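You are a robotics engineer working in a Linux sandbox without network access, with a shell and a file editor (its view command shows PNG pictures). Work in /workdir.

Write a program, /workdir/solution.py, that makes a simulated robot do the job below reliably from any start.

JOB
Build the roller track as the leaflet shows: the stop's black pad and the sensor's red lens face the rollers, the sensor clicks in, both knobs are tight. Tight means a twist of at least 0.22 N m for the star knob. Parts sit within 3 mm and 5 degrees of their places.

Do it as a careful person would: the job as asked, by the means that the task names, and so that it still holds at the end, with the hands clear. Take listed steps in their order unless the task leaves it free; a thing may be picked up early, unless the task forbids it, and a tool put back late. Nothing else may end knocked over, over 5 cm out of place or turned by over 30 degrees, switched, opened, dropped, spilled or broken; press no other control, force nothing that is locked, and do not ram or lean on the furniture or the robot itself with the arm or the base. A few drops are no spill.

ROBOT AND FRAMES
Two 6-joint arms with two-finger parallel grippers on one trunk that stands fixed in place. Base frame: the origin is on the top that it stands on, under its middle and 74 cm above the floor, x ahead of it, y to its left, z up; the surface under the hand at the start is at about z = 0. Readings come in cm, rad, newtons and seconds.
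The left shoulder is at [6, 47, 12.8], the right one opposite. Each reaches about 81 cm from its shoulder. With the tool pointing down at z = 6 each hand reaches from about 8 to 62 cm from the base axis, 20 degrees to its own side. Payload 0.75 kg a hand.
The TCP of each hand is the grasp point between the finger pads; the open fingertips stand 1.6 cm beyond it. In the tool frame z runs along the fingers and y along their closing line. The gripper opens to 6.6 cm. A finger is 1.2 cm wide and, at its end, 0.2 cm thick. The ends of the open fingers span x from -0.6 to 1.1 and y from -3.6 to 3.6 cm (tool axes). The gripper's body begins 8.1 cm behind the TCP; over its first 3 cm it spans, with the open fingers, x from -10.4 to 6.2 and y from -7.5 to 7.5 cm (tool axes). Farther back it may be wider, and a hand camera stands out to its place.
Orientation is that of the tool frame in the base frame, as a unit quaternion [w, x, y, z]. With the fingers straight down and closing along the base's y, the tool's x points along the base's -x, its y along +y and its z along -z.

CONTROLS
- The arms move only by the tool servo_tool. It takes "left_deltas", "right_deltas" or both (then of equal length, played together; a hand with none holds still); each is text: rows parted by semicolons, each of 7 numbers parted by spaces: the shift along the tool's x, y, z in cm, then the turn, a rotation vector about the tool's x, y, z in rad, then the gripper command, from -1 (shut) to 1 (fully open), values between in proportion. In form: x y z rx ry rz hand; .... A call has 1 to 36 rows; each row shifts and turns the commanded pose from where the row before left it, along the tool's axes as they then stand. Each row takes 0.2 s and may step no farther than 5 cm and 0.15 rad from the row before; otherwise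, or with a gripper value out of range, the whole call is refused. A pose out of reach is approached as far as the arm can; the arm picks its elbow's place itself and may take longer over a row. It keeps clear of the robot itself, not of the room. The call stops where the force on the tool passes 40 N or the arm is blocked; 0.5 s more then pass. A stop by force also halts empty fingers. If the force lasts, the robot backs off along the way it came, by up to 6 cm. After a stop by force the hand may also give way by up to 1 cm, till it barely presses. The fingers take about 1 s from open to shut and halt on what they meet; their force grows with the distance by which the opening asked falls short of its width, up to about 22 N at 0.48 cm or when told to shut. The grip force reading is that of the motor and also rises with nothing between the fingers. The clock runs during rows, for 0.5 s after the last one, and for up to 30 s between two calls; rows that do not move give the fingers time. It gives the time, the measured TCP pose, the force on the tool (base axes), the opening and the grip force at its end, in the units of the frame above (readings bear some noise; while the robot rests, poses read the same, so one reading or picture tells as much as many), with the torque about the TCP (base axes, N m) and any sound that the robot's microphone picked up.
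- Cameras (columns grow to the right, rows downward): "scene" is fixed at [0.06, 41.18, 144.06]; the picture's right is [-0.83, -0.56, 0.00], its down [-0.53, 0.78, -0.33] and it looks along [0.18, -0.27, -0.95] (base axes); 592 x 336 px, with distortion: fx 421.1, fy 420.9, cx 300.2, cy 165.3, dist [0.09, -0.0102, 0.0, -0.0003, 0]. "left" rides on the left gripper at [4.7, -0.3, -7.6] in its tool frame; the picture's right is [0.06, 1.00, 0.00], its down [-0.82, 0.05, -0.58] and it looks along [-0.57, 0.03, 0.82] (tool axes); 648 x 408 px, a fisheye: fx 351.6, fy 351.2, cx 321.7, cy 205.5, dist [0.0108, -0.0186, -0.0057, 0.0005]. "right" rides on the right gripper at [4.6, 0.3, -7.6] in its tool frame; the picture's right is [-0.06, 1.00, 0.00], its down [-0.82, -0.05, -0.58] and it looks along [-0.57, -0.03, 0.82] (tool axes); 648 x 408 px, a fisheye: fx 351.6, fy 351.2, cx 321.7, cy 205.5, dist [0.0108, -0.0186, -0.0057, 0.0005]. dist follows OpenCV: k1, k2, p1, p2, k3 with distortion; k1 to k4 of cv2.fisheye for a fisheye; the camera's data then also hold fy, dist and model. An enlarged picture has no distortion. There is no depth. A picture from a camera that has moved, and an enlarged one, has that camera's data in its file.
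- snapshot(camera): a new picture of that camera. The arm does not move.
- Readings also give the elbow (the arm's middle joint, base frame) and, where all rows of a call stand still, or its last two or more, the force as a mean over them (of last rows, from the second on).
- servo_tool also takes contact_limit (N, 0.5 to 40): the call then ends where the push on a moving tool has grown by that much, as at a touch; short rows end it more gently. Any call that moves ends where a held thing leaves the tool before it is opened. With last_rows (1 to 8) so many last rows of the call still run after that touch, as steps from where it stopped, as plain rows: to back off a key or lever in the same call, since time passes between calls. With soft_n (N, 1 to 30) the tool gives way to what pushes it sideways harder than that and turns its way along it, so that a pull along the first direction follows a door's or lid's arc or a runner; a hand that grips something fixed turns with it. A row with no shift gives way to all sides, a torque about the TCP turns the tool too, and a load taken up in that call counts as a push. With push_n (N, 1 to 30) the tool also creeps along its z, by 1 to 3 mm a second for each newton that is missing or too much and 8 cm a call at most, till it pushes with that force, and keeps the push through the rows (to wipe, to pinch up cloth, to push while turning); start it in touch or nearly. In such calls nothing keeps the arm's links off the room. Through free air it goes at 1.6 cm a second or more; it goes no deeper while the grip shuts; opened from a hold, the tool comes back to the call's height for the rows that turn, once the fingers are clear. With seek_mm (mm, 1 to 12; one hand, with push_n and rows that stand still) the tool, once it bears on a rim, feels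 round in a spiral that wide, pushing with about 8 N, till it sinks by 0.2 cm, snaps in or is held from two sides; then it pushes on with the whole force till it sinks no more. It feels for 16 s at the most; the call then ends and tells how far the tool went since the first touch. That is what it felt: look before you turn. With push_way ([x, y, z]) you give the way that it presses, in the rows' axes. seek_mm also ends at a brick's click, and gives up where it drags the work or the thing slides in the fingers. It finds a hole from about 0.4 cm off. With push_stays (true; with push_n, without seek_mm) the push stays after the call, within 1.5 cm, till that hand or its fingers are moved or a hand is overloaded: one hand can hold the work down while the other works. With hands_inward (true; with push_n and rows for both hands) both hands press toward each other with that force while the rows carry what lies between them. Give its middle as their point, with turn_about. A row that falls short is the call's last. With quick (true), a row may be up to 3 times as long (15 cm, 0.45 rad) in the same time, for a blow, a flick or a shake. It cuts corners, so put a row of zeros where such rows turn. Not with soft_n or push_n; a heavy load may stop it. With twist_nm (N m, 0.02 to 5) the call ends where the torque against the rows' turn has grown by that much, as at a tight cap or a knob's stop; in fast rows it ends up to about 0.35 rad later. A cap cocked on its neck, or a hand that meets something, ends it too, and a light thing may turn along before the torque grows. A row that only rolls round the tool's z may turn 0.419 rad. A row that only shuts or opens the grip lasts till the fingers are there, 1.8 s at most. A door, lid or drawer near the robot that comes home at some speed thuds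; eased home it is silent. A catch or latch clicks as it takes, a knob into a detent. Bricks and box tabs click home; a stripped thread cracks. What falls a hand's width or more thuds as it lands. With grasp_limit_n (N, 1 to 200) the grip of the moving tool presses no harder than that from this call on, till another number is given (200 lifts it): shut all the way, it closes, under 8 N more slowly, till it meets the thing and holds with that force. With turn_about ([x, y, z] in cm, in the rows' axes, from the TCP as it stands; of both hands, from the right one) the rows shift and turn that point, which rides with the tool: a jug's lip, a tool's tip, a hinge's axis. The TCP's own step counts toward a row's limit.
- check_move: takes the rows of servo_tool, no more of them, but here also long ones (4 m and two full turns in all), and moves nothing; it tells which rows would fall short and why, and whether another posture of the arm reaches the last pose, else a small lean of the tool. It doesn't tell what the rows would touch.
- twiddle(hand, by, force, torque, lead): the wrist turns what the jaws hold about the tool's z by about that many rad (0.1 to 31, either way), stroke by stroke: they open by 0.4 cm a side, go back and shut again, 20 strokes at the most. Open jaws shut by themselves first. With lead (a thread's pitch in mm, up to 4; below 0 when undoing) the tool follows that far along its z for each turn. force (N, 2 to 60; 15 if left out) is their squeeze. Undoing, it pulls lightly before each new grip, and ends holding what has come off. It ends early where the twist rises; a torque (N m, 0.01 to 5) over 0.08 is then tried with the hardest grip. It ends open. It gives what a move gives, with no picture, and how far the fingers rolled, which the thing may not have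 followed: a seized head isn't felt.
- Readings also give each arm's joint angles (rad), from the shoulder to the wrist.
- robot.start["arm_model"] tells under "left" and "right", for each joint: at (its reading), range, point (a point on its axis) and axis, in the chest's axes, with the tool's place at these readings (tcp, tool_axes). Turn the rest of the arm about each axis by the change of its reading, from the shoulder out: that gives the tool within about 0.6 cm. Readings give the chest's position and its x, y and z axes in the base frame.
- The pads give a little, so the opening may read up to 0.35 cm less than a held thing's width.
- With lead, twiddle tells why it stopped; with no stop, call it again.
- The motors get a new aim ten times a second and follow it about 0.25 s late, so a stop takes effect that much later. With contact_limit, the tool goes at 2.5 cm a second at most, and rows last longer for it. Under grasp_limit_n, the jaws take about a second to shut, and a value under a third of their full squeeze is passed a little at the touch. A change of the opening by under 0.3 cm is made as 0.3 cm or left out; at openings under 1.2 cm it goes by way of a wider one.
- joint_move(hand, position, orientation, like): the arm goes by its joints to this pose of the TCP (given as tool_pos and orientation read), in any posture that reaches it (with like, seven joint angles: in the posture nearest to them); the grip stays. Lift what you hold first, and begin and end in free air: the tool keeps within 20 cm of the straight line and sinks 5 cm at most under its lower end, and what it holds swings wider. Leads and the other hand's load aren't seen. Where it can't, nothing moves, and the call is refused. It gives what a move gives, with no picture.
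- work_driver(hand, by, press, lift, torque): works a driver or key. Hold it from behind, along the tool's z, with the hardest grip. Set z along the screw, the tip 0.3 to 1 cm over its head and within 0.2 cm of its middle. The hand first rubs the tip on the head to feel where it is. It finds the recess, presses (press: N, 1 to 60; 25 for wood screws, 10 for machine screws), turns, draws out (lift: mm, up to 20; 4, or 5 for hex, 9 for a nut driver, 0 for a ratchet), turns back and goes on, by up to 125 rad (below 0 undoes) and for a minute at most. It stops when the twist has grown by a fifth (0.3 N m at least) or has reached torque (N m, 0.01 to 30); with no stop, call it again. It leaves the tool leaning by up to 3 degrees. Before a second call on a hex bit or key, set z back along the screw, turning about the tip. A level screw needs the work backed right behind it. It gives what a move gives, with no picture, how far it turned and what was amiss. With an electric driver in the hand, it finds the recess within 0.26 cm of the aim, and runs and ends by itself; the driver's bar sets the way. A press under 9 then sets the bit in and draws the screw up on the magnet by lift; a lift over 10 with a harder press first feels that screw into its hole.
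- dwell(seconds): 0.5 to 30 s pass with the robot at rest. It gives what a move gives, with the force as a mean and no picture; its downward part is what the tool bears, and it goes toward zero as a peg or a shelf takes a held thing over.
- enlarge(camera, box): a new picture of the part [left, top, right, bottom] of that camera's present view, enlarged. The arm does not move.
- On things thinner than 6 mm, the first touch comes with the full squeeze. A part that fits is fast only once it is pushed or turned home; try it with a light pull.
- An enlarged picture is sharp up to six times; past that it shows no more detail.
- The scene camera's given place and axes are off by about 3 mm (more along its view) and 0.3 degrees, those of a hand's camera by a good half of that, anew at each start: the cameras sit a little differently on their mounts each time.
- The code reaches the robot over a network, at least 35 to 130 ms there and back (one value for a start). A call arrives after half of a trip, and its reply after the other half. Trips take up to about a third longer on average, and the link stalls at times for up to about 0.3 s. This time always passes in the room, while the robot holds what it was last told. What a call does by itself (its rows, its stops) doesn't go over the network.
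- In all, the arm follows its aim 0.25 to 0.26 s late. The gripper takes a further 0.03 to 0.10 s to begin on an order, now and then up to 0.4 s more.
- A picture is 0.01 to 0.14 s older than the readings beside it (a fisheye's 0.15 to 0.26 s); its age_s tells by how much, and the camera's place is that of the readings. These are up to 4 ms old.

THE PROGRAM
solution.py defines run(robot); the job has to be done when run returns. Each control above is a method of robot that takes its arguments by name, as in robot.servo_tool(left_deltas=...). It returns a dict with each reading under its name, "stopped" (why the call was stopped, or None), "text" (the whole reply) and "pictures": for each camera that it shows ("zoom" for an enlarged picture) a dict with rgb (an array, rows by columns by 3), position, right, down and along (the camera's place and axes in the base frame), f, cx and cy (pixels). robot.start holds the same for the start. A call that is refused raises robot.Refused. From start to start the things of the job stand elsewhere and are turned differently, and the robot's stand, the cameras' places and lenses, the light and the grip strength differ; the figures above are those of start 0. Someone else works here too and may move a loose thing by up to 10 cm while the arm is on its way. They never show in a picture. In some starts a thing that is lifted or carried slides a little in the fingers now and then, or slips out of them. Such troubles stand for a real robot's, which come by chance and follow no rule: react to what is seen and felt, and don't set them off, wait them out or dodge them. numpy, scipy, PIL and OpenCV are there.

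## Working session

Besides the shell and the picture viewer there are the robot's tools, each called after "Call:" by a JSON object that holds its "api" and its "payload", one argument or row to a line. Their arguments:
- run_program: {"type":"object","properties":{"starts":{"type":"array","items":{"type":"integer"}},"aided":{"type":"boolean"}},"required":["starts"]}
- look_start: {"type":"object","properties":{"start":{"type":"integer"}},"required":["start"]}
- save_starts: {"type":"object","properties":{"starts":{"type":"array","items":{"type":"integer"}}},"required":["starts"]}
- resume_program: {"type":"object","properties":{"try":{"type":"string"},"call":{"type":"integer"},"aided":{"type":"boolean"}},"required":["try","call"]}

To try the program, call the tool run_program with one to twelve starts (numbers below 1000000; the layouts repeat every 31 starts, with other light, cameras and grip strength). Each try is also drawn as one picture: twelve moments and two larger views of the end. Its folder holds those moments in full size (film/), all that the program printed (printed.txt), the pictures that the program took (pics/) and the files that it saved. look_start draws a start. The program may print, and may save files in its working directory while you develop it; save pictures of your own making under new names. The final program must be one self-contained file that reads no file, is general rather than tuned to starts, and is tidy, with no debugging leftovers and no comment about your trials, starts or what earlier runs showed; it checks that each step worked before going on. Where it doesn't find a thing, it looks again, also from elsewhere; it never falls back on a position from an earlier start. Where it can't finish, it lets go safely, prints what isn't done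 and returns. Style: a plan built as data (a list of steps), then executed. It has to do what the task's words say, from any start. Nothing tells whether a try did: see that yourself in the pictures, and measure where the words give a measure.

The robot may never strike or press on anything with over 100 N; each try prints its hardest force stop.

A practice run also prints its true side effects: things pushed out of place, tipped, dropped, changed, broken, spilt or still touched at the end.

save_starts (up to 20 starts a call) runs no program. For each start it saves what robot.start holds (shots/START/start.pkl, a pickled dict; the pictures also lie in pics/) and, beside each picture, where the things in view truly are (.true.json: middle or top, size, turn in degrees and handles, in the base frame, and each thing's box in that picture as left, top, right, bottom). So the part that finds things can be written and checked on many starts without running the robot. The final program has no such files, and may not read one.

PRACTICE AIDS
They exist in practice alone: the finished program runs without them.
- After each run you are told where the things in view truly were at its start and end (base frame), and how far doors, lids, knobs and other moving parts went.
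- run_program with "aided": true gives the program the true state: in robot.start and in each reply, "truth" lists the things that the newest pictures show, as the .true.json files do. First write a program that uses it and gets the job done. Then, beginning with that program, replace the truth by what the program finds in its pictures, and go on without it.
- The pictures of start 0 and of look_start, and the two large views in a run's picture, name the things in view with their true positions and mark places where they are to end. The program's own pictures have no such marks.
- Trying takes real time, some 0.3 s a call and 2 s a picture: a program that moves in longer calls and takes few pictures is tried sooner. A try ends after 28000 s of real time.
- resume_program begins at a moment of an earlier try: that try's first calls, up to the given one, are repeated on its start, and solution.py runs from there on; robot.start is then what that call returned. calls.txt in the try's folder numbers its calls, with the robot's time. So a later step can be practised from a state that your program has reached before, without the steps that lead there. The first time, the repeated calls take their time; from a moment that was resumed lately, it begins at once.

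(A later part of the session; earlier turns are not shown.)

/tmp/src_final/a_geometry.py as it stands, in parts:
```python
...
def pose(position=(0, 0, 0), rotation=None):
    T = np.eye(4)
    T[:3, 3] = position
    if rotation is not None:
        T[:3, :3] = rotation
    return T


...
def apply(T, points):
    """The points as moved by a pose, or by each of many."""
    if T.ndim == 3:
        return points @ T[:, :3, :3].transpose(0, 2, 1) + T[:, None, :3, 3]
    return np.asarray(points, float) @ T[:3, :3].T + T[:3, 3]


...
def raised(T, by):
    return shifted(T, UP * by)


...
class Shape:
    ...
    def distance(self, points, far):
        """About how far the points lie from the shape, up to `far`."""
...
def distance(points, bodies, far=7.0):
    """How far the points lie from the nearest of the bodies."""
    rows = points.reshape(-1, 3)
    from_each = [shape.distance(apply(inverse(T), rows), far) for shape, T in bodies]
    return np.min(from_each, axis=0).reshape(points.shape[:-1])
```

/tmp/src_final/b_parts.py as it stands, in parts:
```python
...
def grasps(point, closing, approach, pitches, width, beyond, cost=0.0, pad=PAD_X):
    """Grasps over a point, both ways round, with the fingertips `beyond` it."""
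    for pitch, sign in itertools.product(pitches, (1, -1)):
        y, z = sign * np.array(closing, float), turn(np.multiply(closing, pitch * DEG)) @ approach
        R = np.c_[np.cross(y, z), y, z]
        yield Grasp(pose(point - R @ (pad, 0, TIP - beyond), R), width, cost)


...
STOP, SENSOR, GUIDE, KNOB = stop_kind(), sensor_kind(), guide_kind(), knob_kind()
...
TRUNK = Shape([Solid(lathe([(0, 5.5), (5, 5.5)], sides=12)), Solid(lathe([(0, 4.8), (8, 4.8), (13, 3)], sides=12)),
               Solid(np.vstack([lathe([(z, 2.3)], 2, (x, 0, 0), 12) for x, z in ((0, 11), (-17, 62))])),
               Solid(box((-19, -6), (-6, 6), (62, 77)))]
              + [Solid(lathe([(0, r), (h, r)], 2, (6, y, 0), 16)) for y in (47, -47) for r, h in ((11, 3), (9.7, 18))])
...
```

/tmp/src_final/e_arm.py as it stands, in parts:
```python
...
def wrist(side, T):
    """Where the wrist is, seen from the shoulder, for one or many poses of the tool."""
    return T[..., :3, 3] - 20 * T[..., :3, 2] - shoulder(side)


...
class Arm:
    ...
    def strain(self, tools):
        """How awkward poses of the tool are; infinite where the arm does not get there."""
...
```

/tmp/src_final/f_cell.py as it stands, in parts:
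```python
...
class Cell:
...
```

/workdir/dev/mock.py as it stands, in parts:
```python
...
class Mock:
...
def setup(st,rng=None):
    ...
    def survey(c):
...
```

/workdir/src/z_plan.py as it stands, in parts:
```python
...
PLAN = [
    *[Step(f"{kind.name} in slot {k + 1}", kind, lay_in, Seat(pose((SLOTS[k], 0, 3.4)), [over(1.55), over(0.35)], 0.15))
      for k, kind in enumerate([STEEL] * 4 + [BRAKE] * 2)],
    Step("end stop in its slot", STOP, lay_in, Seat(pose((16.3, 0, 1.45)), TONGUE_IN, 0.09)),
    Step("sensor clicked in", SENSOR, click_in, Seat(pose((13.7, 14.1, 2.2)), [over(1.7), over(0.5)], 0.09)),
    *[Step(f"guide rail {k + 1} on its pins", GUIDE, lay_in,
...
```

```bash
cd /workdir; cat src/h_skills.py; cat dev/mockall.sh; cat dev/mock.py; cat dev/ld.py
```

```text
# --------------------------------------------------------------------------------------
# Taking parts up and setting them down
# --------------------------------------------------------------------------------------

IN_FINGERS = np.r_[0.2, 0.04, 0.2, 1 * DEG, 2 * DEG, 0.7 * DEG]      # the doubt about a part just grasped
SLIDING = np.array([1, 0, 1, 0, 1, 0])                               # the ways in which the pads leave it free
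SLIPPED = np.r_[0.9, 0, 0.9, 0, 10 * DEG, 0]                         # how far it may have gone in them


def inspect(cell, arm, thing, shift):
    """Looks at a thing and its neighbours from the hand, and tells how far it lies from where it was thought."""
    outline = cell.outline([thing])
    loose = [t for t in cell.standing([thing]) if t.kind.tint and not t.base]
    group = [thing] + [t for t in loose if distance(outline, [t.body]).min() < 6]
    for member in [t for t in group if not t.base and t is not cell.frame]:
        member.loosen(on_bench(shift, shift * 40 / member.kind.shape.radius))
    view, first = cell.picture(arm.camera), shift > 0.3
    if thing.kind.mix_ups and first:
        cell.sort_out(view, thing)
    seen, gone = cell.measure([view], group, [] if thing.base else [(thing, on_bench(1.5, 10))])
    if thing not in seen or first and thing.kind in ROLLERS and cell.roller_sort(view, thing) not in (None, thing.kind):
        gone.append(thing)
    gone = [t for t in gone if t is not cell.frame]
    for lost in gone:
        if lost in cell.standing():
            cell.miss(lost)
    if gone:
        raise Setback(f"the {gone[-1].kind.name} is not where it was")
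    return np.linalg.norm(cell.outline([thing]) - outline, axis=1).max()


def grip(cell, thing, transfer):
    """Brings the fingers around a thing from close by, watching it all the way, and shuts them on it."""
    arm, grasp = transfer.arm, transfer.grasp
    thing.failed.append((arm, grasp))
    arm.set_opening(transfer.opening)
    cell.travel(arm, arm.within_reach(thing.pose @ grasp.pose @ pose((0, 0, -2.8)), STRETCH - 0.01))
    if inspect(cell, arm, thing, 0.1) > 1:
        raise Setback(f"the {thing.kind.name} has been moved")
    tool = thing.pose @ grasp.pose
    arm.settle(arm.within_reach(tool @ pose((0, 0, -2.8)), STRETCH), box((-3, 3), (0,), (0,)), 0.3, 2)
    arm.line(tool)
    arm.settle(tool, box((-3, 3), (0,), (0,)), 0.14, 4)
    if inspect(cell, arm, thing, 0.05) > 0.7:
        raise Setback(f"the {thing.kind.name} has been moved")
    before = inverse(arm.pose) @ thing.pose
    arm.set_opening(0)
    DEV.log("GRIP", thing.kind.name, arm.gap, difference(tool, arm.pose) / ([1] * 3 + [DEG] * 3))  #D
    if abs(arm.gap - grasp.width + 0.08) > 0.35:
        arm.set_opening(transfer.opening)
        if thing in cell.standing():
            cell.miss(thing)
        raise Setback(f"the {thing.kind.name} was not grasped")
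    arm.held, arm.grasp, thing.failed = thing, grasp, []
    # The pads centre the thing between them and square it up; the rest stays as it was seen.
    thing.put(nudge(difference(pose(), before @ grasp.pose) * SLIDING) @ inverse(grasp.pose), IN_FINGERS, arm)


def pick(cell, thing, seat):
    """Takes a thing up in the way that suits its seat, and returns the arm that holds it."""
    for _ in range(3):
        transfer = plan_transfer(cell, thing, seat) or plan_handover(cell, thing)
        if not transfer:
            cell.miss(thing)
            raise Setback(f"no way is seen to bring the {thing.kind.name} to its place")
        arm = transfer.arm
        cell.park(cell.other(arm))
        arm.set_opening(WIDE)
        if not cell.hover(arm, thing.pose @ transfer.grasp.pose, 8, 3):
            cell.view_from(arm, thing.centre, 24)
        if inspect(cell, arm, thing, 0.4) < 1:
            break
    grip(cell, thing, transfer)
    arm.line(arm.within_reach(raised(arm.pose, 1.5), STRETCH + 0.15), 0.5)
    arm.line(arm.within_reach(raised(arm.pose, 3)))
    DEV.drop(cell, arm, "lift")  #D
    return hand_over(cell, thing, transfer) if transfer.then else arm


def hand_over(cell, thing, transfer):
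    """Passes a thing from one hand to the other, and returns the arm that then holds it."""
    giver, taker = transfer.arm, transfer.then.arm
    cell.travel(giver, tool_for(giver, transfer.spot))
    sight_load(cell, giver)
    cell.hover(taker, thing.pose @ transfer.then.grasp.pose, 8)
    inspect(cell, taker, thing, 0)
    grip(cell, thing, transfer.then)
    giver.held = None
    giver.set_opening(transfer.opening)
    withdraw(giver, 6)
    giver.set_opening(WIDE)
    cell.park(giver)
    return taker


def withdraw(arm, by=4.0):
    """Draws the open fingers back from what they are around."""
    for share in (0.5, 0.5):
        arm.line(arm.within_reach(arm.pose @ pose((0, 0, -by * share)), STRETCH + 0.15))


def release(arm, place, spread, base=None):
    thing, arm.held = arm.held, None
    arm.set_opening(min(arm.gap + SLACK, WIDE))
    thing.put(place, spread, base)
    withdraw(arm)
    arm.set_opening(WIDE)


def tool_for(arm, place, height=0.0):
    """The pose of the tool that has the held thing so high above a place."""
    return raised(place, height) @ inverse(arm.held.local)


def sight_load(cell, arm):
    """Measures how the thing sits in the fingers and where the frame is. Returns what showed, and what is gone."""
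    thing = arm.held
    thing.loosen(IN_FINGERS * SLIDING)
    cell.frame.loosen(on_bench(0.08, 0.25))
    strays = [(thing, SLIPPED), (cell.frame, on_bench(1.2, 3))]
    result = cell.measure(cell.all_round(arm, thing), [thing] + cell.track(), strays)  #D
    DEV.log("inhand", thing.local[:3, 3], turn_vector(thing.local) / DEG, "sd", np.sqrt(np.diag(cell.belief.covariance)[thing.span]) / ([1] * 3 + [DEG] * 3))  #D
    return result  #D
    return cell.measure(cell.all_round(arm, thing), [thing] + cell.track(), strays)  #F


def set_down(cell, arm, spot):
    cell.hover(arm, tool_for(arm, spot), up=3)
    sight_load(cell, arm)
    arm.line(arm.within_reach(tool_for(arm, spot, 1), STRETCH))
    arm.settle(tool_for(arm, spot, 1), apply(arm.held.local, arm.held.kind.skin[:8]), 0.2, 3)
    arm.line(tool_for(arm, spot, -0.2), 0.4, free=False)
    release(arm, spot, on_bench(0.3, 4))


def put_aside(cell, arm):
    """Lays what the hand holds on the bench, however it sits in the fingers; it has to be looked for afterwards."""
    thing, tool = arm.held, way_down(cell, arm)
    cell.travel(arm, raised(tool, 1.2))
    arm.line(tool, 0.2, free=False)
    release(arm, thing.pose, on_bench(1, 10))
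    cell.miss(thing)


def bring(cell, thing, seat):
    """Gets the thing into a hand that can put it on its seat, and returns that hand's arm."""
    for _ in range(6):
        arm = thing.base if thing.base in cell.arms else pick(cell, thing, seat)
        transfer = plan_transfer(cell, thing, seat)
        if not transfer:
            put_aside(cell, arm)
            break
        if transfer.spot is None:
            return arm
        set_down(cell, arm, transfer.spot)
    raise Setback(f"the {thing.kind.name} does not come into a fit grasp")


# --------------------------------------------------------------------------------------
# Fitting parts to the frame
# --------------------------------------------------------------------------------------

ON_SEAT = np.r_[0.08, 0.08, 0.06, 0.3 * DEG, 1.5 * DEG, 0.3 * DEG]   # the doubt about a part that lies in its seat
ASTRAY = np.r_[0.6, 0.6, 1.0, 5 * DEG, 6 * DEG, 3 * DEG]             # and about one that does not
LEAD = 0.125 / (2 * np.pi)      # how far a knob goes down for each rad
THREAD = 33.0                   # how far it turns from the top of its stud to the rail
AROUND_KNOB = 5.2               # the opening with which the fingers swing past it
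TIGHT = 0.42                    # the twist read at the wrist, in N m, with a margin for its friction


class Seat:
    """A part's pose on the frame.

    The `way` in is a list of the part's poses as seen from the seat: it is lined up at the first,
    to within `aim`, and each further one lies just past a point where it may catch. `lean` is how
    far the hand may lean while it puts it there, and `roll` how far the hand should be free to turn.
    """

    def __init__(self, place, way, aim, lean=55 * DEG, roll=0.0):
        self.pose, self.way, self.aim, self.lean, self.roll = place, way, aim, lean, roll


def over(height, aside=0.0, tilt=0.0):
    """A pose over a seat, shifted along its y and tilted by so many degrees about its x."""
    return pose((0, aside, height), rot_x(tilt * DEG))


def tool_at(cell, arm, seat, twin, station):
    """The pose of the tool that has the held part, turned by the twin, at a station on its way to the seat."""
    return tool_for(arm, cell.frame.pose @ seat.pose @ station @ twin)


def handiest(cell, arm, tools, seat):
    """Which of the poses of the tool suits the arm best at this seat, and how far the hand can turn on from it."""
    angles = np.linspace(0, seat.roll, 13 if seat.roll else 1)
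    rolled = np.concatenate([tools @ flat(0, 0, angle) for angle in angles])
    free = cell.clearance(arm, rolled, AROUND_KNOB, cell.things, loaded=False).reshape(len(angles), -1) > 0.7
    free &= arm.side * (arm.joints(tools) - arm.offsets)[:, 5] - angles[:, None] > -2.6
    steps = np.cumprod(free, axis=0).sum(axis=0)
    best = (arm.strain(tools) - 3 * steps).argmin()
    return best, angles[max(steps[best] - 1, 0)]


def line_up(cell, thing, seat):
    """Holds the part just over its seat.

    Returns the arm, the twin by which the part will lie turned, and how far the hand can turn there.
    """
    twins = np.array(thing.kind.twins)
    for _ in range(4):
        arm = bring(cell, thing, seat)
        DEV.checkpoint(cell)  #D
        best, roll = handiest(cell, arm, tool_at(cell, arm, seat, twins, seat.way[0]), seat)
        before = tool_at(cell, arm, seat, twins[best], seat.way[0])
        if not cell.hover(arm, before, up=1.5):
            raise Setback(f"there is no room for the {thing.kind.name} over its place")
        DEV.drop(cell, arm, "seat")  #D
        seen, gone = sight_load(cell, arm)
        if thing in gone and arm.gap > 0.5:
            put_aside(cell, arm)
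            raise Setback(f"the {thing.kind.name} is not seen in the fingers")
        if not set(seen) & set(cell.track()):
            cell.miss(cell.frame)
            raise Setback("the frame is not where it was")
        tool = tool_at(cell, arm, seat, twins[best], seat.way[0])
        if (np.linalg.norm(difference(before, tool).reshape(2, 3), axis=1) < (0.6, 3 * DEG)).all():
            break
    arm.line(tool)
    arm.settle(tool, apply(thing.local, thing.kind.skin[:8]), seat.aim)
    return arm, twins[best], roll


def lower(cell, arm, seat, twin):
    """Lowers the part to its seat, feeling about where it catches."""
    thing = arm.held

    def short_of(station):
        return thing.centre[2] - apply(cell.frame.pose @ seat.pose @ station @ twin, thing.kind.shape.centre)[2]

    for station in seat.way[1:]:
        if short_of(station) > -0.45:
            arm.line(tool_at(cell, arm, seat, twin, station), 0.3, free=False)
        DEV.log("gate %.2f" % station[2, 3], difference(cell.frame.pose @ seat.pose @ station @ twin, thing.pose) / ([1] * 3 + [DEG] * 3), arm.force)  #D
        if short_of(station) + max(arm.force[2], 0) / 25 > 0.42:
            DEV.log("CAUGHT")  #D
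            arm.feel_for_hole(8, 4)
            DEV.log("sought", difference(cell.frame.pose @ seat.pose @ twin, thing.pose) / ([1] * 3 + [DEG] * 3), arm.force)  #D
            if short_of(station) > 0.2:
                raise Setback(f"the {thing.kind.name} does not go in")
    if arm.aim_known or short_of(over(0)) > 0.3:
        arm.line(tool_at(cell, arm, seat, twin, over(-0.2)), 0.3, free=False)
    DEV.log("down", difference(cell.frame.pose @ seat.pose @ twin, thing.pose) / ([1] * 3 + [DEG] * 3), arm.force)  #D
    if short_of(over(0)) > 0.48:
        raise Setback(f"the {thing.kind.name} does not go home")


def is_fast(arm):
    """Tries with a light pull whether what the hand holds is fast."""
    low = arm.pose
    arm.line(raised(low, 0.4), 0.3, free=False)
    rise, pull = arm.pose[2, 3] - low[2, 3], -arm.force[2]
    DEV.log("pulled", arm.force, "rise %.2f" % rise)  #D
    arm.line(raised(low, -0.1), 0.3, free=False)
    return rise < 0.12 or rise < 0.25 and pull > 8


def lay_in(cell, thing, seat):
    arm, twin, _ = line_up(cell, thing, seat)
    lower(cell, arm, seat, twin)
    release(arm, seat.pose @ twin, ON_SEAT, cell.frame)
    return arm


def over_top(cell, arm, thing):
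    """The handiest pose of the tool that has the lowest point of the shut fingers on the middle of the thing's top."""
    top = apply(thing.pose, (0, 0, thing.kind.shape.corners[:, 2].max()))
    leans = [turn(lean * DEG) for lean in box(range(-20, 21, 10), range(-20, 21, 10), (0,))]
    tools = np.array([pose(top, lean @ rot_z(yaw * DEG) @ DOWN) for lean in leans for yaw in range(0, 360, 30)])
    tools = np.array([T @ pose((-0.42 + np.clip(4 * T[2, 0], -0.45, 0.45), 0, -TIP)) for T in tools])
    costs = np.maximum(arm.strain(tools), arm.strain(raised(tools, 1.5)))
    costs += 30 * (1 + tools[:, 2, 2]) + 10 * np.abs(tools[:, 2, 0])
    return tools[np.where(cell.clearance(arm, tools, 0, [thing]) > 0.08, costs, np.inf).argmin()]


def press_on(cell, arm, thing):
    """Pushes on a thing's top, harder and harder and keeping it upright, till it is heard to click."""
    arm.set_opening(0)
    grasp = inverse(thing.pose) @ over_top(cell, arm, thing)
    cell.hover(arm, thing.pose @ grasp, up=1.5)
    cell.measure([cell.picture(arm.camera)], [thing] + cell.track())
    tool = thing.pose @ grasp
    arm.line(raised(tool, 0.5))
    arm.settle(raised(tool, 0.5), np.array([(0.42, 0, TIP)]), 0.12, 4)
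    arm.line(tool, 0.3, free=False)
    for _ in range(25):
        drift = (arm.pose - tool)[:3, 3] * (1, 1, 0)
        force = 3 if np.linalg.norm(drift) < 0.16 else 0.5
        if clicked(cell) or arm.force[2] > 30 or arm.bear_down(force, -0.7 * drift)["cut short"]:
            break
        DEV.log("pressed", (arm.pose - tool)[:3, 3], arm.force)  #D
    arm.line(arm.within_reach(raised(tool, 1.5), STRETCH), 0.4, free=False)
    arm.set_opening(WIDE)
    thing.loosen(2 * ON_SEAT)


def click_in(cell, thing, seat):
    """Stands the part in its socket, then presses it home."""
    if not is_seated(cell, thing, seat) or thing.tries % 2:
        cell.sounds, thing.arm = "", lay_in(cell, thing, seat)
        check_seated(cell, thing.arm, thing, seat)
    if not clicked(cell):
        press_on(cell, thing.arm, thing)
    if not clicked(cell):
        raise Setback(f"the {thing.kind.name} does not click in")
    return thing.arm


def clicked(cell):
    return "snap" in cell.sounds or "click" in cell.sounds


def start_thread(cell, knob, seat):
    """Sets the knob on its stud and turns it, till a light pull finds it fast. Returns the arm."""
    for _ in range(5):
        arm, twin, roll = line_up(cell, knob, seat)
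        arm.line(tool_at(cell, arm, seat, twin, seat.way[1]), 0.3, free=False)
        DEV.log("touch", difference(cell.frame.pose @ seat.pose @ twin, knob.pose) / ([1] * 3 + [DEG] * 3), arm.force)  #D
        arm.roll(roll)
        DEV.log("turned", difference(cell.frame.pose @ seat.pose @ twin, knob.pose) / ([1] * 3 + [DEG] * 3), arm.force)  #D
        if is_fast(arm):
            knob.turned, knob.arm = roll, arm
            leave_on_stud(cell, arm, knob, seat)
            return arm
        arm.roll(-roll)
        arm.line(raised(arm.pose, 1.5), 0.3, free=False)
    raise Setback("the knob does not take to its thread")


def leave_on_stud(cell, arm, knob, seat):
    """Opens the fingers around a knob that is on its thread."""
    yaw, height = heading(inverse(cell.frame.pose) @ arm.pose), max(THREAD - knob.turned, 0) * LEAD
    knob.put(seat.pose @ flat(0, 0, yaw, height), np.r_[0.03, 0.03, 0.05, 0, 0, 4 * DEG], cell.frame)
    arm.held = None
    arm.set_opening(AROUND_KNOB)


def stroke(cell, arm, knob, seat):
    """Grips the knob square and on its axis, and turns it. Returns how far, and the twist if it stalled."""
    tools = np.array([knob.pose @ flat(0, 0, k * np.pi / 3) @ KNOB.grasps[0].pose for k in range(6)])
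    best, roll = handiest(cell, arm, tools, seat)
    if np.linalg.norm((tools[best] - arm.pose)[:3, 3]) > 1:
        arm.set_opening(AROUND_KNOB)
        cell.hover(arm, tools[best], 2.5)
        arm.line(tools[best])
    arm.roll(arm.side * (arm.q - arm.joints(tools[best]))[5], 0.35)
    cell.frame.loosen(on_bench(0.15, 0.3))
    strays = [(knob, np.r_[0, 0, 0.3, 0, 0, 15 * DEG])]
    seen, _ = cell.measure([cell.picture(arm.camera)], [knob] + cell.track(), strays)
    if knob in seen:
        arm.settle(knob.pose @ flat(0, 0, best * np.pi / 3) @ KNOB.grasps[0].pose, box((-1.5, 1.5), (0,), (0,)), 0.1, 3)
    arm.set_opening(0)
    if arm.gap < 2.5:
        cell.miss(knob)
        raise Setback("the knob is not on its stud")
    gone, twist = arm.roll(roll, 0.3 if knob.turned + roll < THREAD - 3 else 0.12, twist_nm=0.15), 0.0
    DEV.log("stroke %.2f total %.1f" % (gone, knob.turned + gone), arm.force, arm.torque, "gap", arm.gap)  #D
    for _ in range(12 if gone < roll - 0.1 else 0):
        gone += arm.roll(0.05, 0.02)
        twist = max(twist, -arm.torque @ arm.pose[:3, 2])
        DEV.log("twist %.2f" % (-arm.torque @ arm.pose[:3, 2]))  #D
        if twist > TIGHT + 0.08:
            break
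    knob.turned += gone
    leave_on_stud(cell, arm, knob, seat)
    return gone, twist


def screw_on(cell, knob, seat):
    """Turns the knob till it is tight; short of the thread's length, only a second stall at the same place counts."""
    arm, stalled = knob.arm if knob.turned else start_thread(cell, knob, seat), False
    for _ in range(40):
        gone, twist = stroke(cell, arm, knob, seat)
        if twist > TIGHT and knob.turned > THREAD - 4 or stalled and gone < 0.7 and twist > TIGHT - 0.08:
            withdraw(arm)
            arm.set_opening(WIDE)
            return arm
        stalled = twist > TIGHT - 0.08
        if knob.turned > 2 * THREAD:
            break
    raise Setback("the knob does not come tight")


def is_seated(cell, thing, seat):
    """Whether the thing, as last seen, lies on the seat."""
    if thing.base is not cell.frame:
        return False
    marks = thing.kind.marks
    off = [np.abs(apply(thing.local, marks) - apply(seat.pose @ twin, marks)).max(axis=0) for twin in thing.kind.twins]
    DEV.log("SEATED?", thing.kind.name, min(off, key=max), thing.local[:3, 3])  #D
    return (np.array(off) < (0.35, 0.35, 0.5)).all(axis=1).any()


def check_seated(cell, arm, thing, seat):
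    """Looks from all round at a part that has just been let go."""
    cell.frame.loosen(on_bench(0.1, 0.3))
    cell.hover(arm, arm.pose, up=5)
    if thing not in cell.measure(cell.all_round(arm, thing), [thing] + cell.track(), [(thing, ASTRAY)])[0]:
        cell.miss(thing)
    if not is_seated(cell, thing, seat):
        raise Setback(f"the {thing.kind.name} does not lie in its place")
cd /workdir; export OMP_NUM_THREADS=1 OPENBLAS_NUM_THREADS=1
timeout 500 python3 dev/mock.py 0 1 2 3 4 5 6 7 > /tmp/m1 2>&1 & timeout 500 python3 dev/mock.py 8 9 10 11 12 13 14 15 > /tmp/m2 2>&1; wait; cat /tmp/m1 /tmp/m2 | cut -c1-330 | head -${1:-24}
exec(open('/workdir/dev/ld.py').read())
import io,traceback
NAMES={'track frame':FRAME,'roller cradle':CRADLE,'steel roller':STEEL,'brake roller':BRAKE,'end stop':STOP,'guide rail':GUIDE,'star knob':KNOB,'photo sensor':SENSOR,'leaflet':LEAFLET}
class Mock:
    class Refused(Exception): pass
    def __init__(s,st):
        s.start=pickle.load(open(f'/workdir/shots/{st}/start.pkl','rb')); s.t=0; s.cell=None; s.n=0
        s.C={h:forward(d,np.delete(s.start[h+'_joint angles'],2)) for h,d in SIDES.items()}; s.gap={h:6.6 for h in SIDES}
    def reply(s,text=''):
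        r={'t':s.t,'stopped':None,'text':text}; s.n+=1
        for h,d in SIDES.items():
            q=joints(d,s.C[h]); r[h+'_joint angles']=np.insert(q,2,0); r[h+'_tool_pos']=forward(d,q)[:3,3]; r[h+'_finger_gap']=s.gap[h]; r[h+'_wrist_force']=[0,0,0]; r[h+'_ft_torque']=[0,0,1]
        return r
    def dwell(s,seconds): s.t+=seconds; return s.reply()
    def joint_move(s,hand,position,orientation,like): s.C[hand]=pose(position,q2R(orientation)); return s.reply()
    def twiddle(s,hand,**k): s.gap[hand]=4.1; return s.reply(TW)
    def servo_tool(s,**k):
        for h,d in SIDES.items():
            if h+'_deltas' not in k: continue
            rows=np.array([[float(v) for v in r.split()] for r in k[h+'_deltas'].split(';')]); assert len(rows)<=36
            stop='twist_nm' in k and len(rows)>8 and max(t.turned for t in s.cell.things if not t.fitted)>28
            if stop: rows=rows[:-6]
            for r in rows:
                assert np.linalg.norm(r[:3])<5 and (np.linalg.norm(r[3:6])<.15 or np.abs(r[:5]).max()<1e-4 and abs(r[5])<.419),r
                s.C[h]=s.C[h]@nudge(r[:6]); s.t+=.2
                if np.linalg.norm(wrist(d,s.C[h]))>60.55: return s.reply('out of reach')
            g=(r[6]+1)*3.3
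            if g>0: s.gap[h]=g
            elif s.gap[h]>0:
                a=[a for a in s.cell.arms if a.name==h][0]
                if not a.held:
                    t=min(s.cell.standing(),key=lambda t:np.linalg.norm(t.centre-a.pose[:3,3])*(1 if t.kind.grasps else 99)-(3 if t.kind is GUIDE and not t.fitted else 0)); s.gap[h]=t.kind.grasps[0].width-.1 if np.linalg.norm(t.centre-a.pose[:3,3])<6 and not (t.kind is SENSOR and t.base is s.cell.frame) and (t.kind is KNOB or a.pose[2,3]<7.7) else 0
        s.t+=.5; r=s.reply('heard: snap' if len(rows)==3 else '')
        if stop: r['stopped']='twist'
        return r
TW='the twist rose'
def setup(st,rng=None):
    TR=json.load(open(f'/workdir/shots/{st}/pics/000_scene.true.json'))['things']; R=Mock(st)
    def survey(c):
        R.cell=c
        for a in c.arms: a.sag*=0; a.friction*=0; a.take_aim()
        for a in c.arms: c.park(a)
        for t in TR:
            K=NAMES[t['name']]; T=tpose(t); x=[x for x in c.things if x.kind is K and not x.found][0]
            if K in(STEEL,BRAKE): T=raised(T,2.2)
            if K is SENSOR: T=T@K.rests[0]
            if K is LEAFLET: T=T@flat(0,0,np.pi/2)
            if rng is not None and K is not LEAFLET: T=shifted(T,np.r_[rng.normal(0,.1,2),0])
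            x.put(T,np.zeros(6))
        for x in c.things:
            if x.kind is LEAFLET and not x.found: x.put(flat(69,0,0),np.zeros(6))
            if x.kind is BENCH: x.put(flat(80,c.frame.centre[1]-63,0),np.zeros(6))
    Cell.survey=survey; Cell.picture=lambda *a,**k:None; Cell.measure=lambda s,v,t,*a,**k:(list(t),[]); Cell.sort_out=lambda *a,**k:None; Cell.roller_sort=lambda *a:None; globals()['is_fast']=lambda a:True; globals()['print']=lambda *a,**k:None if len(a)==1 else __builtins__.print(*a,**k)
    return R
if __name__=='__main__':
  for st in map(int,sys.argv[1:]):
    DEV.f=io.StringIO(); DEV.calls=0; DEV.opt={'steps':range(12),'mock':1}; DEV.save=lambda:None; t0=time.time(); R=setup(st)
    try: run(R)
    except Exception: print(st); traceback.print_exc(limit=-3)
    L=DEV.f.getvalue(); open(f'/tmp/mock{st}.log','w').write(L)
    P=[l.split(' ',2)[2] for l in L.split('\n') if ' plan ' in l]
    import re
    out=[]; 
    for blk in L.split('==== STEP')[1:]:
        p=[l for l in blk.split('\n') if ' plan ' in l][:1]
        e=re.findall(r"\('(\w)\w+', \d+, '(\w+)'",p[0]) if p else []
        out.append('/'.join(a[0].upper()+a[1]+'+'+b[1] for a,b in zip(e[::2],e[1::2]))+('!' if 'SETBACK' in blk else ''))
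    print(st,'%.0fs %d calls cpu %.0f'%(R.t,R.n,time.time()-t0),' '.join(out),set(re.findall('SETBACK (.*)',L)))
import glob,json,pickle,sys,os,time
sys.path.insert(0,"/workdir/dev"); import hooks; DEV=hooks.Dev(globals()); DEV.opt={}; DEV.f=sys.stdout
for _f in sorted(glob.glob('/workdir/src/*.py')): exec(compile(''.join('\n' if l.rstrip().endswith('#F') else l for l in open(_f)),_f,'exec'))
np.set_printoptions(precision=2,suppress=True,linewidth=170)
def q2R(q): return Rotation.from_quat([q[1],q[2],q[3],q[0]]).as_matrix()
def overlay(view,edges,scale=2,search=2.5):
    im=cv2.resize(view.rgb,None,fx=scale,fy=scale,interpolation=cv2.INTER_CUBIC)
    for e in edges:
        if not len(e) or e.view is not view: continue
        o,s=e.search(search)
        for p,n,oo,ss in zip(e.pixels,e.across,o,s):
            c=(0,255,0) if ss>0 and abs(oo)<1.2 else (255,0,255) if ss==0 else (255,128,0)
            cv2.circle(im,tuple(int(v) for v in ((p+.5)*scale-.5)*16),12,c,-1,cv2.LINE_AA,4)
    return im
def show(ims,cols=2,out='a'):
    w=max(i.shape[1] for i in ims); h=max(i.shape[0] for i in ims); M=np.zeros((h*((len(ims)+cols-1)//cols),w*cols,3),np.uint8)
    for k,i in enumerate(ims): M[k//cols*h:k//cols*h+i.shape[0],k%cols*w:k%cols*w+i.shape[1]]=i
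    cv2.imwrite(f'/workdir/pics/{out}.png',M[...,::-1])
def tpose(t):
    T=flat(*t['centre'][:2],t['yaw']*DEG)
    return T@pose((-2.25,-1.4,0)) if t['name']=='track frame' else T
def loadfit(run,n):
    d=pickle.load(open(glob.glob(f'/workdir/runs/{run}*/fits/{n:03d}.pkl')[0],'rb')); v=View.__new__(View); v.__dict__.update(d['view'])
    v.rgb=cv2.imdecode(d['png'],1); v.image=cv2.GaussianBlur(v.rgb.astype(np.float32),(0,0),0.7)
    def sh(n):
        x=FINGERS[n] if isinstance(n,int) else globals()[n]
        return x.shape if isinstance(x,Kind) else x
    f=Fit(v,d['start'][0],[(sh(a),b) for a,b in zip(d['shapes'],d['start'][1:])],np.eye(len(d['root'])),[(sh(a),b) for a,b in d['others']],[(sh(a),b) for a,b in d['riders']])
    f.root=d['root']; f.x=np.zeros(len(d['x'])); f.x0=d['x']; f.d=d; return f
def ov(f,scale=1): return overlay(f.view,[e for _,e,_ in f.edges()],scale)
def parfit(fits,make,P,steps,rounds=2):
    """coordinate search on shape parameters for the summed score"""
    def val(P):
        S=make(P); t=0
        for f in fits: f.shapes[0]=S; x=f.x.copy(); f.refine((4,3)); t+=f.match[0]; f.xn=f.x; f.x=x
        return t/len(fits)
    best=val(P)
    for s in steps:
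      for r in range(rounds):
        for k in P:
            for d in (s,-s):
                Q=dict(P); Q[k]+=d; v=val(Q)
                if v>best:
                    best,P=v,Q
                    for f in fits: f.x=f.xn
                    break
      print(s,round(best,3),{k:round(v,3) for k,v in P.items()})
    val(P); return P
def loadcell(run,call):
    import glob
    G=globals()
    class U(pickle.Unpickler):
        def persistent_load(p,n): return None if n=='robot' else G[n]
    return U(open(glob.glob('/workdir/runs/%s*/cp/%d.pkl'%(run,call))[0],'rb')).load()
def why(c,arm,tool,gap,without=()):
    pts,r=hand_balls(gap); P=np.vstack([apply(tool,pts),arm.balls(tool[None])[0]]); r=np.r_[r,np.full(6,6.)]
    for n,b in [('top',(TOP,pose())),('trunk',(TRUNK,pose()))]+[(t.kind.name,t.body) for t in c.standing(without)]+[('other',b) for b in c.other(arm).bodies()]:
        d=distance(P,[b],8.5)-r
        if d.min()<1.5: print('   ',n,'%.2f'%d.min(),d.argmin(),len(d),P[d.argmin()])
```

Call:
{"api": "save_starts", "payload": {
  "starts": [16,17,18,19,20,21,22,23,24,25,26,27,28,29,30]
}}

```text
shots/16: start.pkl, pics/000_scene.true.json, pics/000_right.true.json, pics/000_left.true.json
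shots/17: start.pkl, pics/000_scene.true.json, pics/000_right.true.json, pics/000_left.true.json
shots/18: start.pkl, pics/000_scene.true.json, pics/000_right.true.json, pics/000_left.true.json
shots/19: start.pkl, pics/000_scene.true.json, pics/000_right.true.json, pics/000_left.true.json
shots/20: start.pkl, pics/000_scene.true.json, pics/000_right.true.json, pics/000_left.true.json
shots/21: start.pkl, pics/000_scene.true.json, pics/000_right.true.json, pics/000_left.true.json
shots/22: start.pkl, pics/000_scene.true.json, pics/000_right.true.json, pics/000_left.true.json
shots/23: start.pkl, pics/000_scene.true.json, pics/000_right.true.json, pics/000_left.true.json
shots/24: start.pkl, pics/000_scene.true.json, pics/000_right.true.json, pics/000_left.true.json
shots/25: start.pkl, pics/000_scene.true.json, pics/000_right.true.json, pics/000_left.true.json
shots/26: start.pkl, pics/000_scene.true.json, pics/000_right.true.json, pics/000_left.true.json
shots/27: start.pkl, pics/000_scene.true.json, pics/000_right.true.json, pics/000_left.true.json
shots/28: start.pkl, pics/000_scene.true.json, pics/000_right.true.json, pics/000_left.true.json
shots/29: start.pkl, pics/000_scene.true.json, pics/000_right.true.json, pics/000_left.true.json
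shots/30: start.pkl, pics/000_scene.true.json, pics/000_right.true.json, pics/000_left.true.json
```

```bash
cd /workdir; export OMP_NUM_THREADS=1 OPENBLAS_NUM_THREADS=1
timeout 500 python3 dev/mock.py 22 16 17 18 19 20 21 > /tmp/m1 2>&1 & timeout 500 python3 dev/mock.py 23 24 25 26 27 28 29 30 > /tmp/m2 2>&1; wait; cat /tmp/m1 /tmp/m2 | cut -c1-330; ls runs/042_start22 runs/042_start23
```

```text
Traceback (most recent call last):
  File "/workdir/src/f_cell.py", line 213, in seek
    zoom, bench = None, self.bench_colour(view)
                        ~~~~~~~~~~~~~~~~~^^^^^^
  File "/workdir/src/f_cell.py", line 149, in bench_colour
    points = points[self.in_sight(view, points)]
                    ~~~~~~~~~~~~~^^^^^^^^^^^^^^
  File "/workdir/src/f_cell.py", line 77, in in_sight
    return view.shows(points) & ~hidden(points, view.camera.pose[:3, 3], self.blockers(view.camera, without))
           ^^^^^^^^^^
AttributeError: 'NoneType' object has no attribute 'shows'
22 268s 136 calls cpu 5  L0+0 L0+0 R0+0 R0+0 R0+0 L0+1 R1+0 R3+3/R5+6/R0+0! ! {'the sensor was not grasped', "'NoneType' object has no attribute 'shows'"}
16 726s 344 calls cpu 13  L0+0 R0+1 L0+0 R1+0 L0+0 R0+0 R0+0/R0+0 R6+6/R0+0 R0+0 L0+0 L1+1/R0+0 L3+3/L0+0  set()
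17 664s 317 calls cpu 12  R0+1 L0+0 R0+0 L1+0 R0+0 L0+0 R0+2 R4+8/L2+1 L6+5 L0+1 L2+1/L0+0 L0+3  set()
18 678s 317 calls cpu 12  L0+0 R0+0 L1+0 R0+0 L0+0 R0+1 R3+2 R1+0/L7+8 L0+0 R2+1 L0+0 L1+1/R0+0  set()
19 704s 322 calls cpu 9  R0+1 L0+0 R0+0 L1+0 L0+0 R0+0 R2+0 R6+6/R0+0 L2+3 L0+0 L2+3/R0+0 L0+0  set()
20 700s 342 calls cpu 14  R0+0 L0+1 L1+0 R0+0 L0+0 R0+0 R0+0/R0+0 R15+6/R0+0 R0+0 L0+0 L4+5/R1+1/R0+0 L0+0  set()
21 628s 313 calls cpu 10  L0+0 L0+0 R0+0 R0+0 R0+0 L0+2 R0+0 R0+0/R5+6/R0+0 R3+3 L0+0 L0+1 L0+0  set()
23 646s 329 calls cpu 13  L0+0 L0+0 R0+1 R0+0 R0+0 L0+1 R0+0 R0+0/R5+6/R0+1 R3+5 L0+0 L3+2/L0+1 L0+0  set()
24 660s 328 calls cpu 12  L0+0 L0+0 R0+1 R0+0 R0+0 L0+0 R0+0 R0+0/R5+6/R0+0 R1+4 L0+0 L2+2/L0+2 L0+0  set()
25 696s 347 calls cpu 35  L0+0 L0+0 R0+0 R0+0 R0+0 L0+0/R0+0 R0+0 R0+0/R7+4/R0+0 R2+1 L0+0 L0+0/R0+1 L1+0  set()
26 678s 330 calls cpu 18  L0+0 L0+0 R0+1 R0+0 R0+0 L0+1 R0+0 R1+1/R5+6/R0+0 R5+5 L2+1 L0+3 L2+1/L0+0  set()
27 680s 318 calls cpu 16  R0+0 L0+0 R0+0 L1+0 R0+0 L0+1 R1+1 R0+0/L6+8 L0+0 R0+0 L0+0 L2+1/R0+0  set()
28 683s 320 calls cpu 32  R0+0 L0+0 R0+0 L0+0 R0+0 L0+2 R2+3 R1+1/L4+8 L0+0 R3+1 L2+0 L0+0/R0+0  set()
29 797s 372 calls cpu 29  R0+0 R0+0 L0+2 L0+1 L0+0 R0+0 R0+0/L0+0 R0+0/R5+6/R0+0 R0+0 L5+6 L0+0/R0+0 L0+0/R0+2  set()
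30 616s 299 calls cpu 6  L0+0 L0+0 R0+1 R0+0 R0+0 L0+0 R1+0 R5+6/R0+0 R1+4 L0+0 L0+0 L3+0  set()
runs/042_start22:
calls.txt
film
film.png
pics
printed.txt
solution.py

runs/042_start23:
calls.txt
film
film.png
pics
printed.txt
solution.py
```

View /workdir/shots/23/pics/000_scene.png

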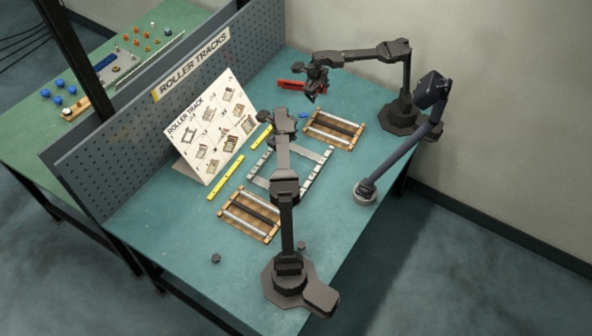

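```bash
cd /workdir; cat runs/042_start22/printed.txt | cut -c1-400 | head -40; tail -30 runs/042_start22/calls.txt | cut -c1-200; ls runs/042_start22/pics | wc -l; ls runs/042_start23/pics | wc -l; python3 - <<'E'
import json
for st in (22,23):
    for t in json.load(open(f'/workdir/shots/{st}/pics/000_scene.true.json'))['things']: print(st,t['name'],t['centre'],t['yaw'])
E
```

```text
star knob 1 tight: no way is seen to bring the star knob to its place
star knob 1 tight: no way is seen to bring the star knob to its place
star knob 1 tight: no way is seen to bring the star knob to its place
star knob 1 tight: no way is seen to bring the star knob to its place
star knob 1 tight: no way is seen to bring the star knob to its place
star knob 1 tight: no way is seen to bring the star knob to its place
star knob 1 tight: no way is seen to bring the star knob to its place
star knob 1 tight: no way is seen to bring the star knob to its place
star knob 1 tight: no way is seen to bring the star knob to its place
star knob 1 tight: no way is seen to bring the star knob to its place
star knob 1 tight: no way is seen to bring the star knob to its place
star knob 1 tight: no way is seen to bring the star knob to its place
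Not done: star knob 1 tight, star knob 2 tight
679 1461.2 s snapshot
680 1462.3 s enlarge
681 1463.9 s enlarge
682 1465.2 s enlarge
683 1468.9 s servo_tool
684 1470.0 s dwell
685 1470.0 s enlarge
686 1488.8 s servo_tool
687 1489.8 s dwell
688 1489.9 s enlarge
689 1496.1 s servo_tool
690 1501.3 s servo_tool
691 1502.3 s dwell
692 1502.3 s enlarge
693 1508.3 s servo_tool
694 1513.3 s servo_tool
695 1514.3 s dwell
696 1514.4 s snapshot
697 1515.4 s enlarge
698 1521.3 s servo_tool
699 1522.4 s dwell
700 1522.5 s enlarge
701 1541.5 s servo_tool
702 1542.5 s dwell
703 1542.6 s enlarge
704 1548.7 s servo_tool
705 1553.9 s servo_tool
706 1554.9 s dwell
707 1555.0 s enlarge
708 1559.5 s servo_tool
460
4912
22 track frame [32.3, -0.5, 3.2] -93.0
22 steel roller [32.4, 35.4, 2.2] -96.0
22 steel roller [30.8, -25.3, 2.2] -90.0
22 steel roller [31.2, 24.2, 2.2] -96.0
22 steel roller [30.9, -36.5, 2.2] -90.0
22 brake roller [31.8, 29.8, 2.2] -96.0
22 brake roller [30.8, -30.9, 2.2] -90.0
22 end stop [26.5, -53.8, 2.5] -147.0
22 guide rail [57.4, 36.8, 0.8] 112.0
22 guide rail [54.1, -17.5, 0.8] -96.0
22 star knob [29.4, 46.1, 1.3] -68.0
22 star knob [37.8, 44.8, 1.3] 147.0
22 photo sensor [61.8, -27.4, 1.0] 34.0
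22 roller cradle [30.8, -31.0, 1.3] -90.0
22 roller cradle [31.8, 29.7, 1.3] -96.0
22 leaflet [68.9, -2.0, 13.3] -90.0
23 track frame [35.2, 3.9, 3.2] -87.0
23 steel roller [33.0, 38.0, 2.2] -89.0
23 steel roller [28.2, -18.4, 2.2] -84.0
23 steel roller [33.2, 26.8, 2.2] -89.0
23 steel roller [29.4, -29.6, 2.2] -84.0
23 brake roller [33.1, 32.4, 2.2] -89.0
23 brake roller [28.8, -24.0, 2.2] -84.0
23 end stop [55.2, -37.8, 2.5] -68.0
23 guide rail [53.7, 23.9, 0.8] -86.0
23 guide rail [53.8, -7.0, 0.8] -89.0
23 star knob [33.5, 55.2, 1.3] 178.0
23 star knob [9.5, 33.6, 1.3] -112.0
23 photo sensor [45.6, -23.8, 1.0] 134.0
23 roller cradle [28.8, -24.1, 1.3] -84.0
23 roller cradle [33.1, 32.3, 1.3] -89.0
23 leaflet [68.5, 11.0, 13.3] -88.0
```

```bash
cd /workdir; cat dev/t_find3.py | head -60; cat src/c_vision.py | sed -n 250,337p
```

```text
exec(open('/workdir/dev/t_find2.py').read().split('def cases')[0])
def views(run,cp,lo,hi):
    for p in sorted(glob.glob('/workdir/runs/%s/pics/*.png'%run),key=lambda p:int(os.path.basename(p).split('_')[0])):
        k,n=os.path.basename(p)[:-4].split('_')
        if n=='zoom' or not lo<=int(k)<=hi: continue
        c=loadcell(run,cp); J=json.load(open(p[:-3]+'json')); J['rgb']=cv2.imread(p)[...,::-1]; cam=c.scene
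        for a in c.arms:
            place=pose((33,45*a.side,22),rot_z(-a.side*92*DEG)@rot_y(-10*DEG)@DOWN); a.read=a.joints(place)-a.offsets; a.gap=6.6
            if a.held: a.held.lose(); a.held=None
            if a.name==n: a.read=joints(a.side,nom(J['position'],J['right'],J['down'],J['along'])@inverse(NOM[n])); cam=a.camera
        yield k+n,c,View(J,cam)
run,cp,lo,hi,KN=sys.argv[1],*map(int,sys.argv[2:5]),sys.argv[5]; K=globals()[KN]; true=np.array(eval(sys.argv[6]))
for name,c,v in views(run,cp,lo,hi):
    t=time.time(); pl=[flat(0,0,y*DEG,h)@r for r in K.rests for h in HEIGHTS for y in K.yaws]
    res=Sweep(v,true[:2]-18,true[:2]+18,c.blockers(v.camera)).best(K,pl,6)
    print(name,' '.join('%.2f%s'%(m,'*%.1f'%(apply(P,K.shape.centre)-true)[2] if np.linalg.norm(apply(P,K.shape.centre)-true)<3 else '') for m,P in res),'%.1fs'%(time.time()-t))
    return cv2.resize(results, grid.shape[1::-1], interpolation=cv2.INTER_NEAREST)


class Sweep:
    """Searches a stretch of the bench, in one view, for the edges and the colour of a kind."""

    def __init__(self, view, low, high, blockers):
        self.view, self.blockers = view, blockers
        self.in_room, self.eye = inverse(view.camera.pose), view.camera.pose[:3, 3]
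        self.low, self.high = np.array(low, float), np.array(high, float)
        points = box(*np.linspace(low, high, 30).T, (0,))
        weights = (view.shows(points) + 1e-6) / np.linalg.norm(points - self.eye, axis=1) ** 3
        self.middle = np.average(points, axis=0, weights=weights)      # of what the picture shows of the stretch

    def grid(self, height, pitch, pad):
        xs, ys = (np.arange(a - pad * pitch, b + (pad + 0.5) * pitch, pitch) for a, b in zip(self.low, self.high))
        return np.stack(np.meshgrid(xs, ys, [height], indexing="ij"), -1)[:, :, 0]

    def layer(self, grid):
        """The pixels of a level grid, and which of them are in view."""
        X = apply(self.in_room, grid)
        pixels = self.view.pixels(X).astype(np.float32)
        covered = coarsely(lambda points: hidden(points, self.eye, self.blockers), grid)
        return pixels, self.view.inside(pixels) & (X[..., 2] > 1) & (covered == 0)

    def to_support(self, grid):
        """How many steps it is, from each point of a level grid, to something that could bear a thing there."""
        afloat = coarsely(lambda points: distance(points, self.blockers + [(TOP, pose())], 1) > 0.9, grid)
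        return cv2.distanceTransform(afloat, cv2.DIST_L2, 3)

    def samples(self, kind, placing):
        """The points by which a placing is rated, with what is looked for there and its weight."""
        in_camera = self.in_room @ shifted(placing, self.middle)
        edges = Edges(self.view, kind.shape, in_camera, [], placing[2, :3], cropped=False)
        points = apply(placing, edges.at)
        x, y = (((self.view.pixels(apply(self.in_room, points + self.middle + d)) - edges.pixels) * edges.across).sum(1)
                for d in np.eye(3)[:2] * 0.01)
        for k in evenly(edges.share, 80) if len(edges) else ():
            yield points[k], (edges.looks[k], round(np.arctan2(y[k], x[k]) * 8 / np.pi) % 16 * np.pi / 8), 0.65 / 80
        for point in apply(placing, kind.core) if kind.tint else ():
            yield point, None, 0.35 / len(kind.core)

    def best(self, kind, placings, count):
        """The best poses, each with its merit, from shifting the placings over the stretch."""
        pitch = 0.3 if kind.shape.radius < 5 else 0.5
        pad = int((np.linalg.norm(kind.shape.at, axis=1).max() + 3) / pitch)
        slopes = self.view.slopes(max(1.0, pitch * self.view.focus[0] / np.linalg.norm(self.middle - self.eye)))
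        layer = functools.cache(lambda height: self.layer(self.grid(height, pitch, pad)))
        to_support = functools.cache(lambda height: self.to_support(self.grid(height, pitch, pad))[pad:-pad, pad:-pad])
        pixels, shown = layer(0)
        if shown.sum() < 100:
            return []
        bench = np.median(self.view.colours(pixels)[shown], axis=0)

        @functools.cache
        def texture(height):
            pixels = layer(height)[0]
            return [cv2.remap(s, pixels, None, cv2.INTER_LINEAR) for s in slopes], np.gradient(pixels, axis=(0, 1))

        @functools.cache
        def rating(height, sought):
            pixels, shown = layer(height)
            if sought is None:
                value = likeness(self.view.colours(pixels), bench, kind.tint)
            else:
                (looks, way), (local, (by_x, by_y)) = sought, texture(height)
                along = unit(float(np.sin(way)) * by_x - float(np.cos(way)) * by_y)
                value = edge_strength(local, (along[..., 1:], -along[..., :1]), np.float32(FEATURES[looks]))
                value = np.maximum(value / (np.abs(value) + 4), -0.2)
            return (100 * np.where(shown, value, 0.15)).astype(np.int8)

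        rows, cols = np.subtract(shown.shape, 2 * pad)
        top, choice = np.full((rows, cols), -1, np.float32), np.zeros((rows, cols), int)
        for k, placing in enumerate(placings):
            total = np.zeros_like(top)
            for (x, y, z), sought, weight in self.samples(kind, placing):
                i, j = pad + round(x / pitch), pad + round(y / pitch)
                total += rating(round(z / 0.6) * 0.6, sought)[i:i + rows, j:j + cols] * np.float32(weight / 100)
            total *= to_support(round(apply(placing, kind.shape.corners)[:, 2].min(), 1)) * pitch < kind.shape.radius
            choice[total > top], top = k, np.maximum(top, total)
        found = []
        for _ in range(count):
            i, j = np.unravel_index(top.argmax(), top.shape)
            found.append((top[i, j], shifted(placings[choice[i, j]], np.r_[self.low + pitch * np.array([i, j]), 0])))
            cv2.circle(top, (int(j), int(i)), int((2 + kind.shape.radius / 4) / pitch), -1.0, -1)
        return found
```

```bash
cd /workdir; cat > dev/t22.py <<'E'
exec(open('/workdir/dev/mock.py').read().split("if __name__")[0])
for st in range(31):
    DEV.f=io.StringIO(); DEV.calls=0; DEV.opt={'steps':range(12),'mock':1}; DEV.save=lambda:None; R=setup(st)
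    c=Cell(R); c.survey(); out=[]
    for step in PLAN[10:]:
        seat=step.seat; goals=np.array([c.frame.pose@seat.pose@t for t in KNOB.twins])
        for arm in c.arms:
            T=(goals[:,None]@np.array([g.pose for g in KNOB.grasps[:6]])[None]).reshape(-1,4,4)
            s=np.linalg.norm(wrist(arm.side,raised(T,1.45)),axis=-1).min()
            out.append('%s %.1f/%.1f'%(arm.name[0],s,np.maximum(arm.strain(T),arm.strain(raised(T,1.45))).min()))
        out.append(str(goals[0][:2,3]))
    __builtins__.print(st,*out)
E
python3 dev/t22.py; python3 - <<'E'
exec(open('/workdir/dev/ld.py').read())
T=pose((9.5,33.6,0))
print(distance(apply(T,KNOB.core),[(TRUNK,pose())]).min(), distance(apply(T,KNOB.skin),[(TRUNK,pose())]).min())
E
```

```text
0 l 54.0/0.0 r 65.5/inf [38.48  7.32] l 47.2/0.0 r 54.8/0.0 [15.92  4.15]
1 l 41.9/0.0 r 66.1/inf [25.28 13.89] l 61.1/inf r 45.5/0.0 [24.08 -8.85]
2 l 56.1/0.0 r 63.9/inf [39.05  4.92] l 46.9/0.0 r 55.2/0.0 [16.27  4.53]
3 l 59.4/2.0 r 65.6/inf [43.43  4.18] l 48.0/0.0 r 56.2/0.0 [20.65  4.57]
4 l 70.0/inf r 44.6/0.0 [ 32.63 -15.51] l 48.4/0.0 r 59.1/1.8 [25.59  6.16]
5 l 65.9/inf r 57.8/0.4 [42.22 -5.35] l 55.2/0.0 r 48.4/0.0 [19.5  -3.76]
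6 l 39.9/0.0 r 71.8/inf [28.72 18.93] l 56.5/0.0 r 50.3/0.0 [24.76 -3.5 ]
7 l 65.6/inf r 56.8/0.0 [41.15 -5.78] l 57.2/0.1 r 45.9/0.0 [18.37 -6.17]
8 l 59.2/1.8 r 68.5/inf [45.51  6.3 ] l 47.9/0.0 r 57.7/0.3 [22.74  5.5 ]
9 l 56.9/0.0 r 68.2/inf [43.29  7.55] l 45.3/0.0 r 59.0/1.5 [20.51  7.55]
10 l 59.2/1.9 r 67.3/inf [44.62  5.45] l 46.2/0.0 r 58.8/1.4 [21.9   7.04]
11 l 62.0/inf r 56.5/0.0 [37.74 -3.45] l 56.6/0.0 r 45.1/0.0 [15.13 -6.23]
12 l 51.8/0.0 r 54.9/0.0 [24.73  1.75] l 72.0/inf r 35.3/0.1 [ 22.74 -20.95]
13 l 67.1/inf r 46.0/0.0 [ 31.48 -12.7 ] l 46.9/0.0 r 63.8/inf [29.1   9.96]
14 l 44.9/0.0 r 65.7/inf [28.69 12.22] l 61.4/inf r 44.2/0.0 [22.41 -9.67]
15 l 59.6/2.4 r 54.5/0.0 [33.43 -3.12] l 52.8/0.0 r 47.7/0.0 [10.65 -2.73]
16 l 61.1/inf r 50.3/0.0 [30.42 -6.39] l 43.4/0.0 r 70.4/inf [31.62 16.35]
17 l 39.7/0.0 r 65.5/inf [21.05 14.39] l 59.9/2.8 r 44.8/0.0 [21.05 -8.39]
18 l 43.0/0.0 r 67.2/inf [27.95 14.22] l 61.5/inf r 46.8/0.0 [26.36 -8.5 ]
19 l 62.5/inf r 47.7/0.0 [28.79 -8.67] l 44.9/0.0 r 68.1/inf [31.17 13.98]
20 l 68.8/inf r 42.6/0.0 [ 29.15 -15.52] l 49.8/0.0 r 62.0/inf [30.74  7.2 ]
21 l 58.5/1.0 r 62.3/inf [39.84  2.45] l 51.5/0.0 r 50.9/0.0 [17.23 -0.33]
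22 l 60.9/inf r 62.8/inf [42.39  1.22] l 49.6/0.0 r 54.0/0.0 [19.65  2.42]
23 l 58.7/1.2 r 68.5/inf [45.06  6.67] l 47.7/0.0 r 57.5/0.3 [22.31  5.48]
24 l 59.6/2.4 r 66.0/inf [43.97  4.29] l 46.4/0.0 r 58.3/0.9 [21.32  6.67]
25 l 64.5/inf r 58.4/0.9 [41.66 -3.99] l 57.1/0.1 r 46.3/0.0 [18.96 -5.97]
26 l 60.0/3.1 r 67.3/inf [45.32  4.95] l 46.9/0.0 r 58.6/1.1 [22.6   6.54]
27 l 49.0/0.0 r 61.8/inf [29.63  7.56] l 69.1/inf r 43.8/0.0 [ 30.82 -15.19]
28 l 47.8/0.0 r 64.4/inf [30.9   9.91] l 67.3/inf r 46.0/0.0 [ 31.7  -12.86]
29 l 60.6/inf r 46.1/0.0 [24.25 -8.22] l 70.6/inf r 59.2/1.8 [47.03 -7.83]
30 l 57.7/0.4 r 65.9/inf [42.23  5.38] l 46.6/0.0 r 57.1/0.1 [19.45  5.77]
1.5356443254094145 1.1628549818445073
```

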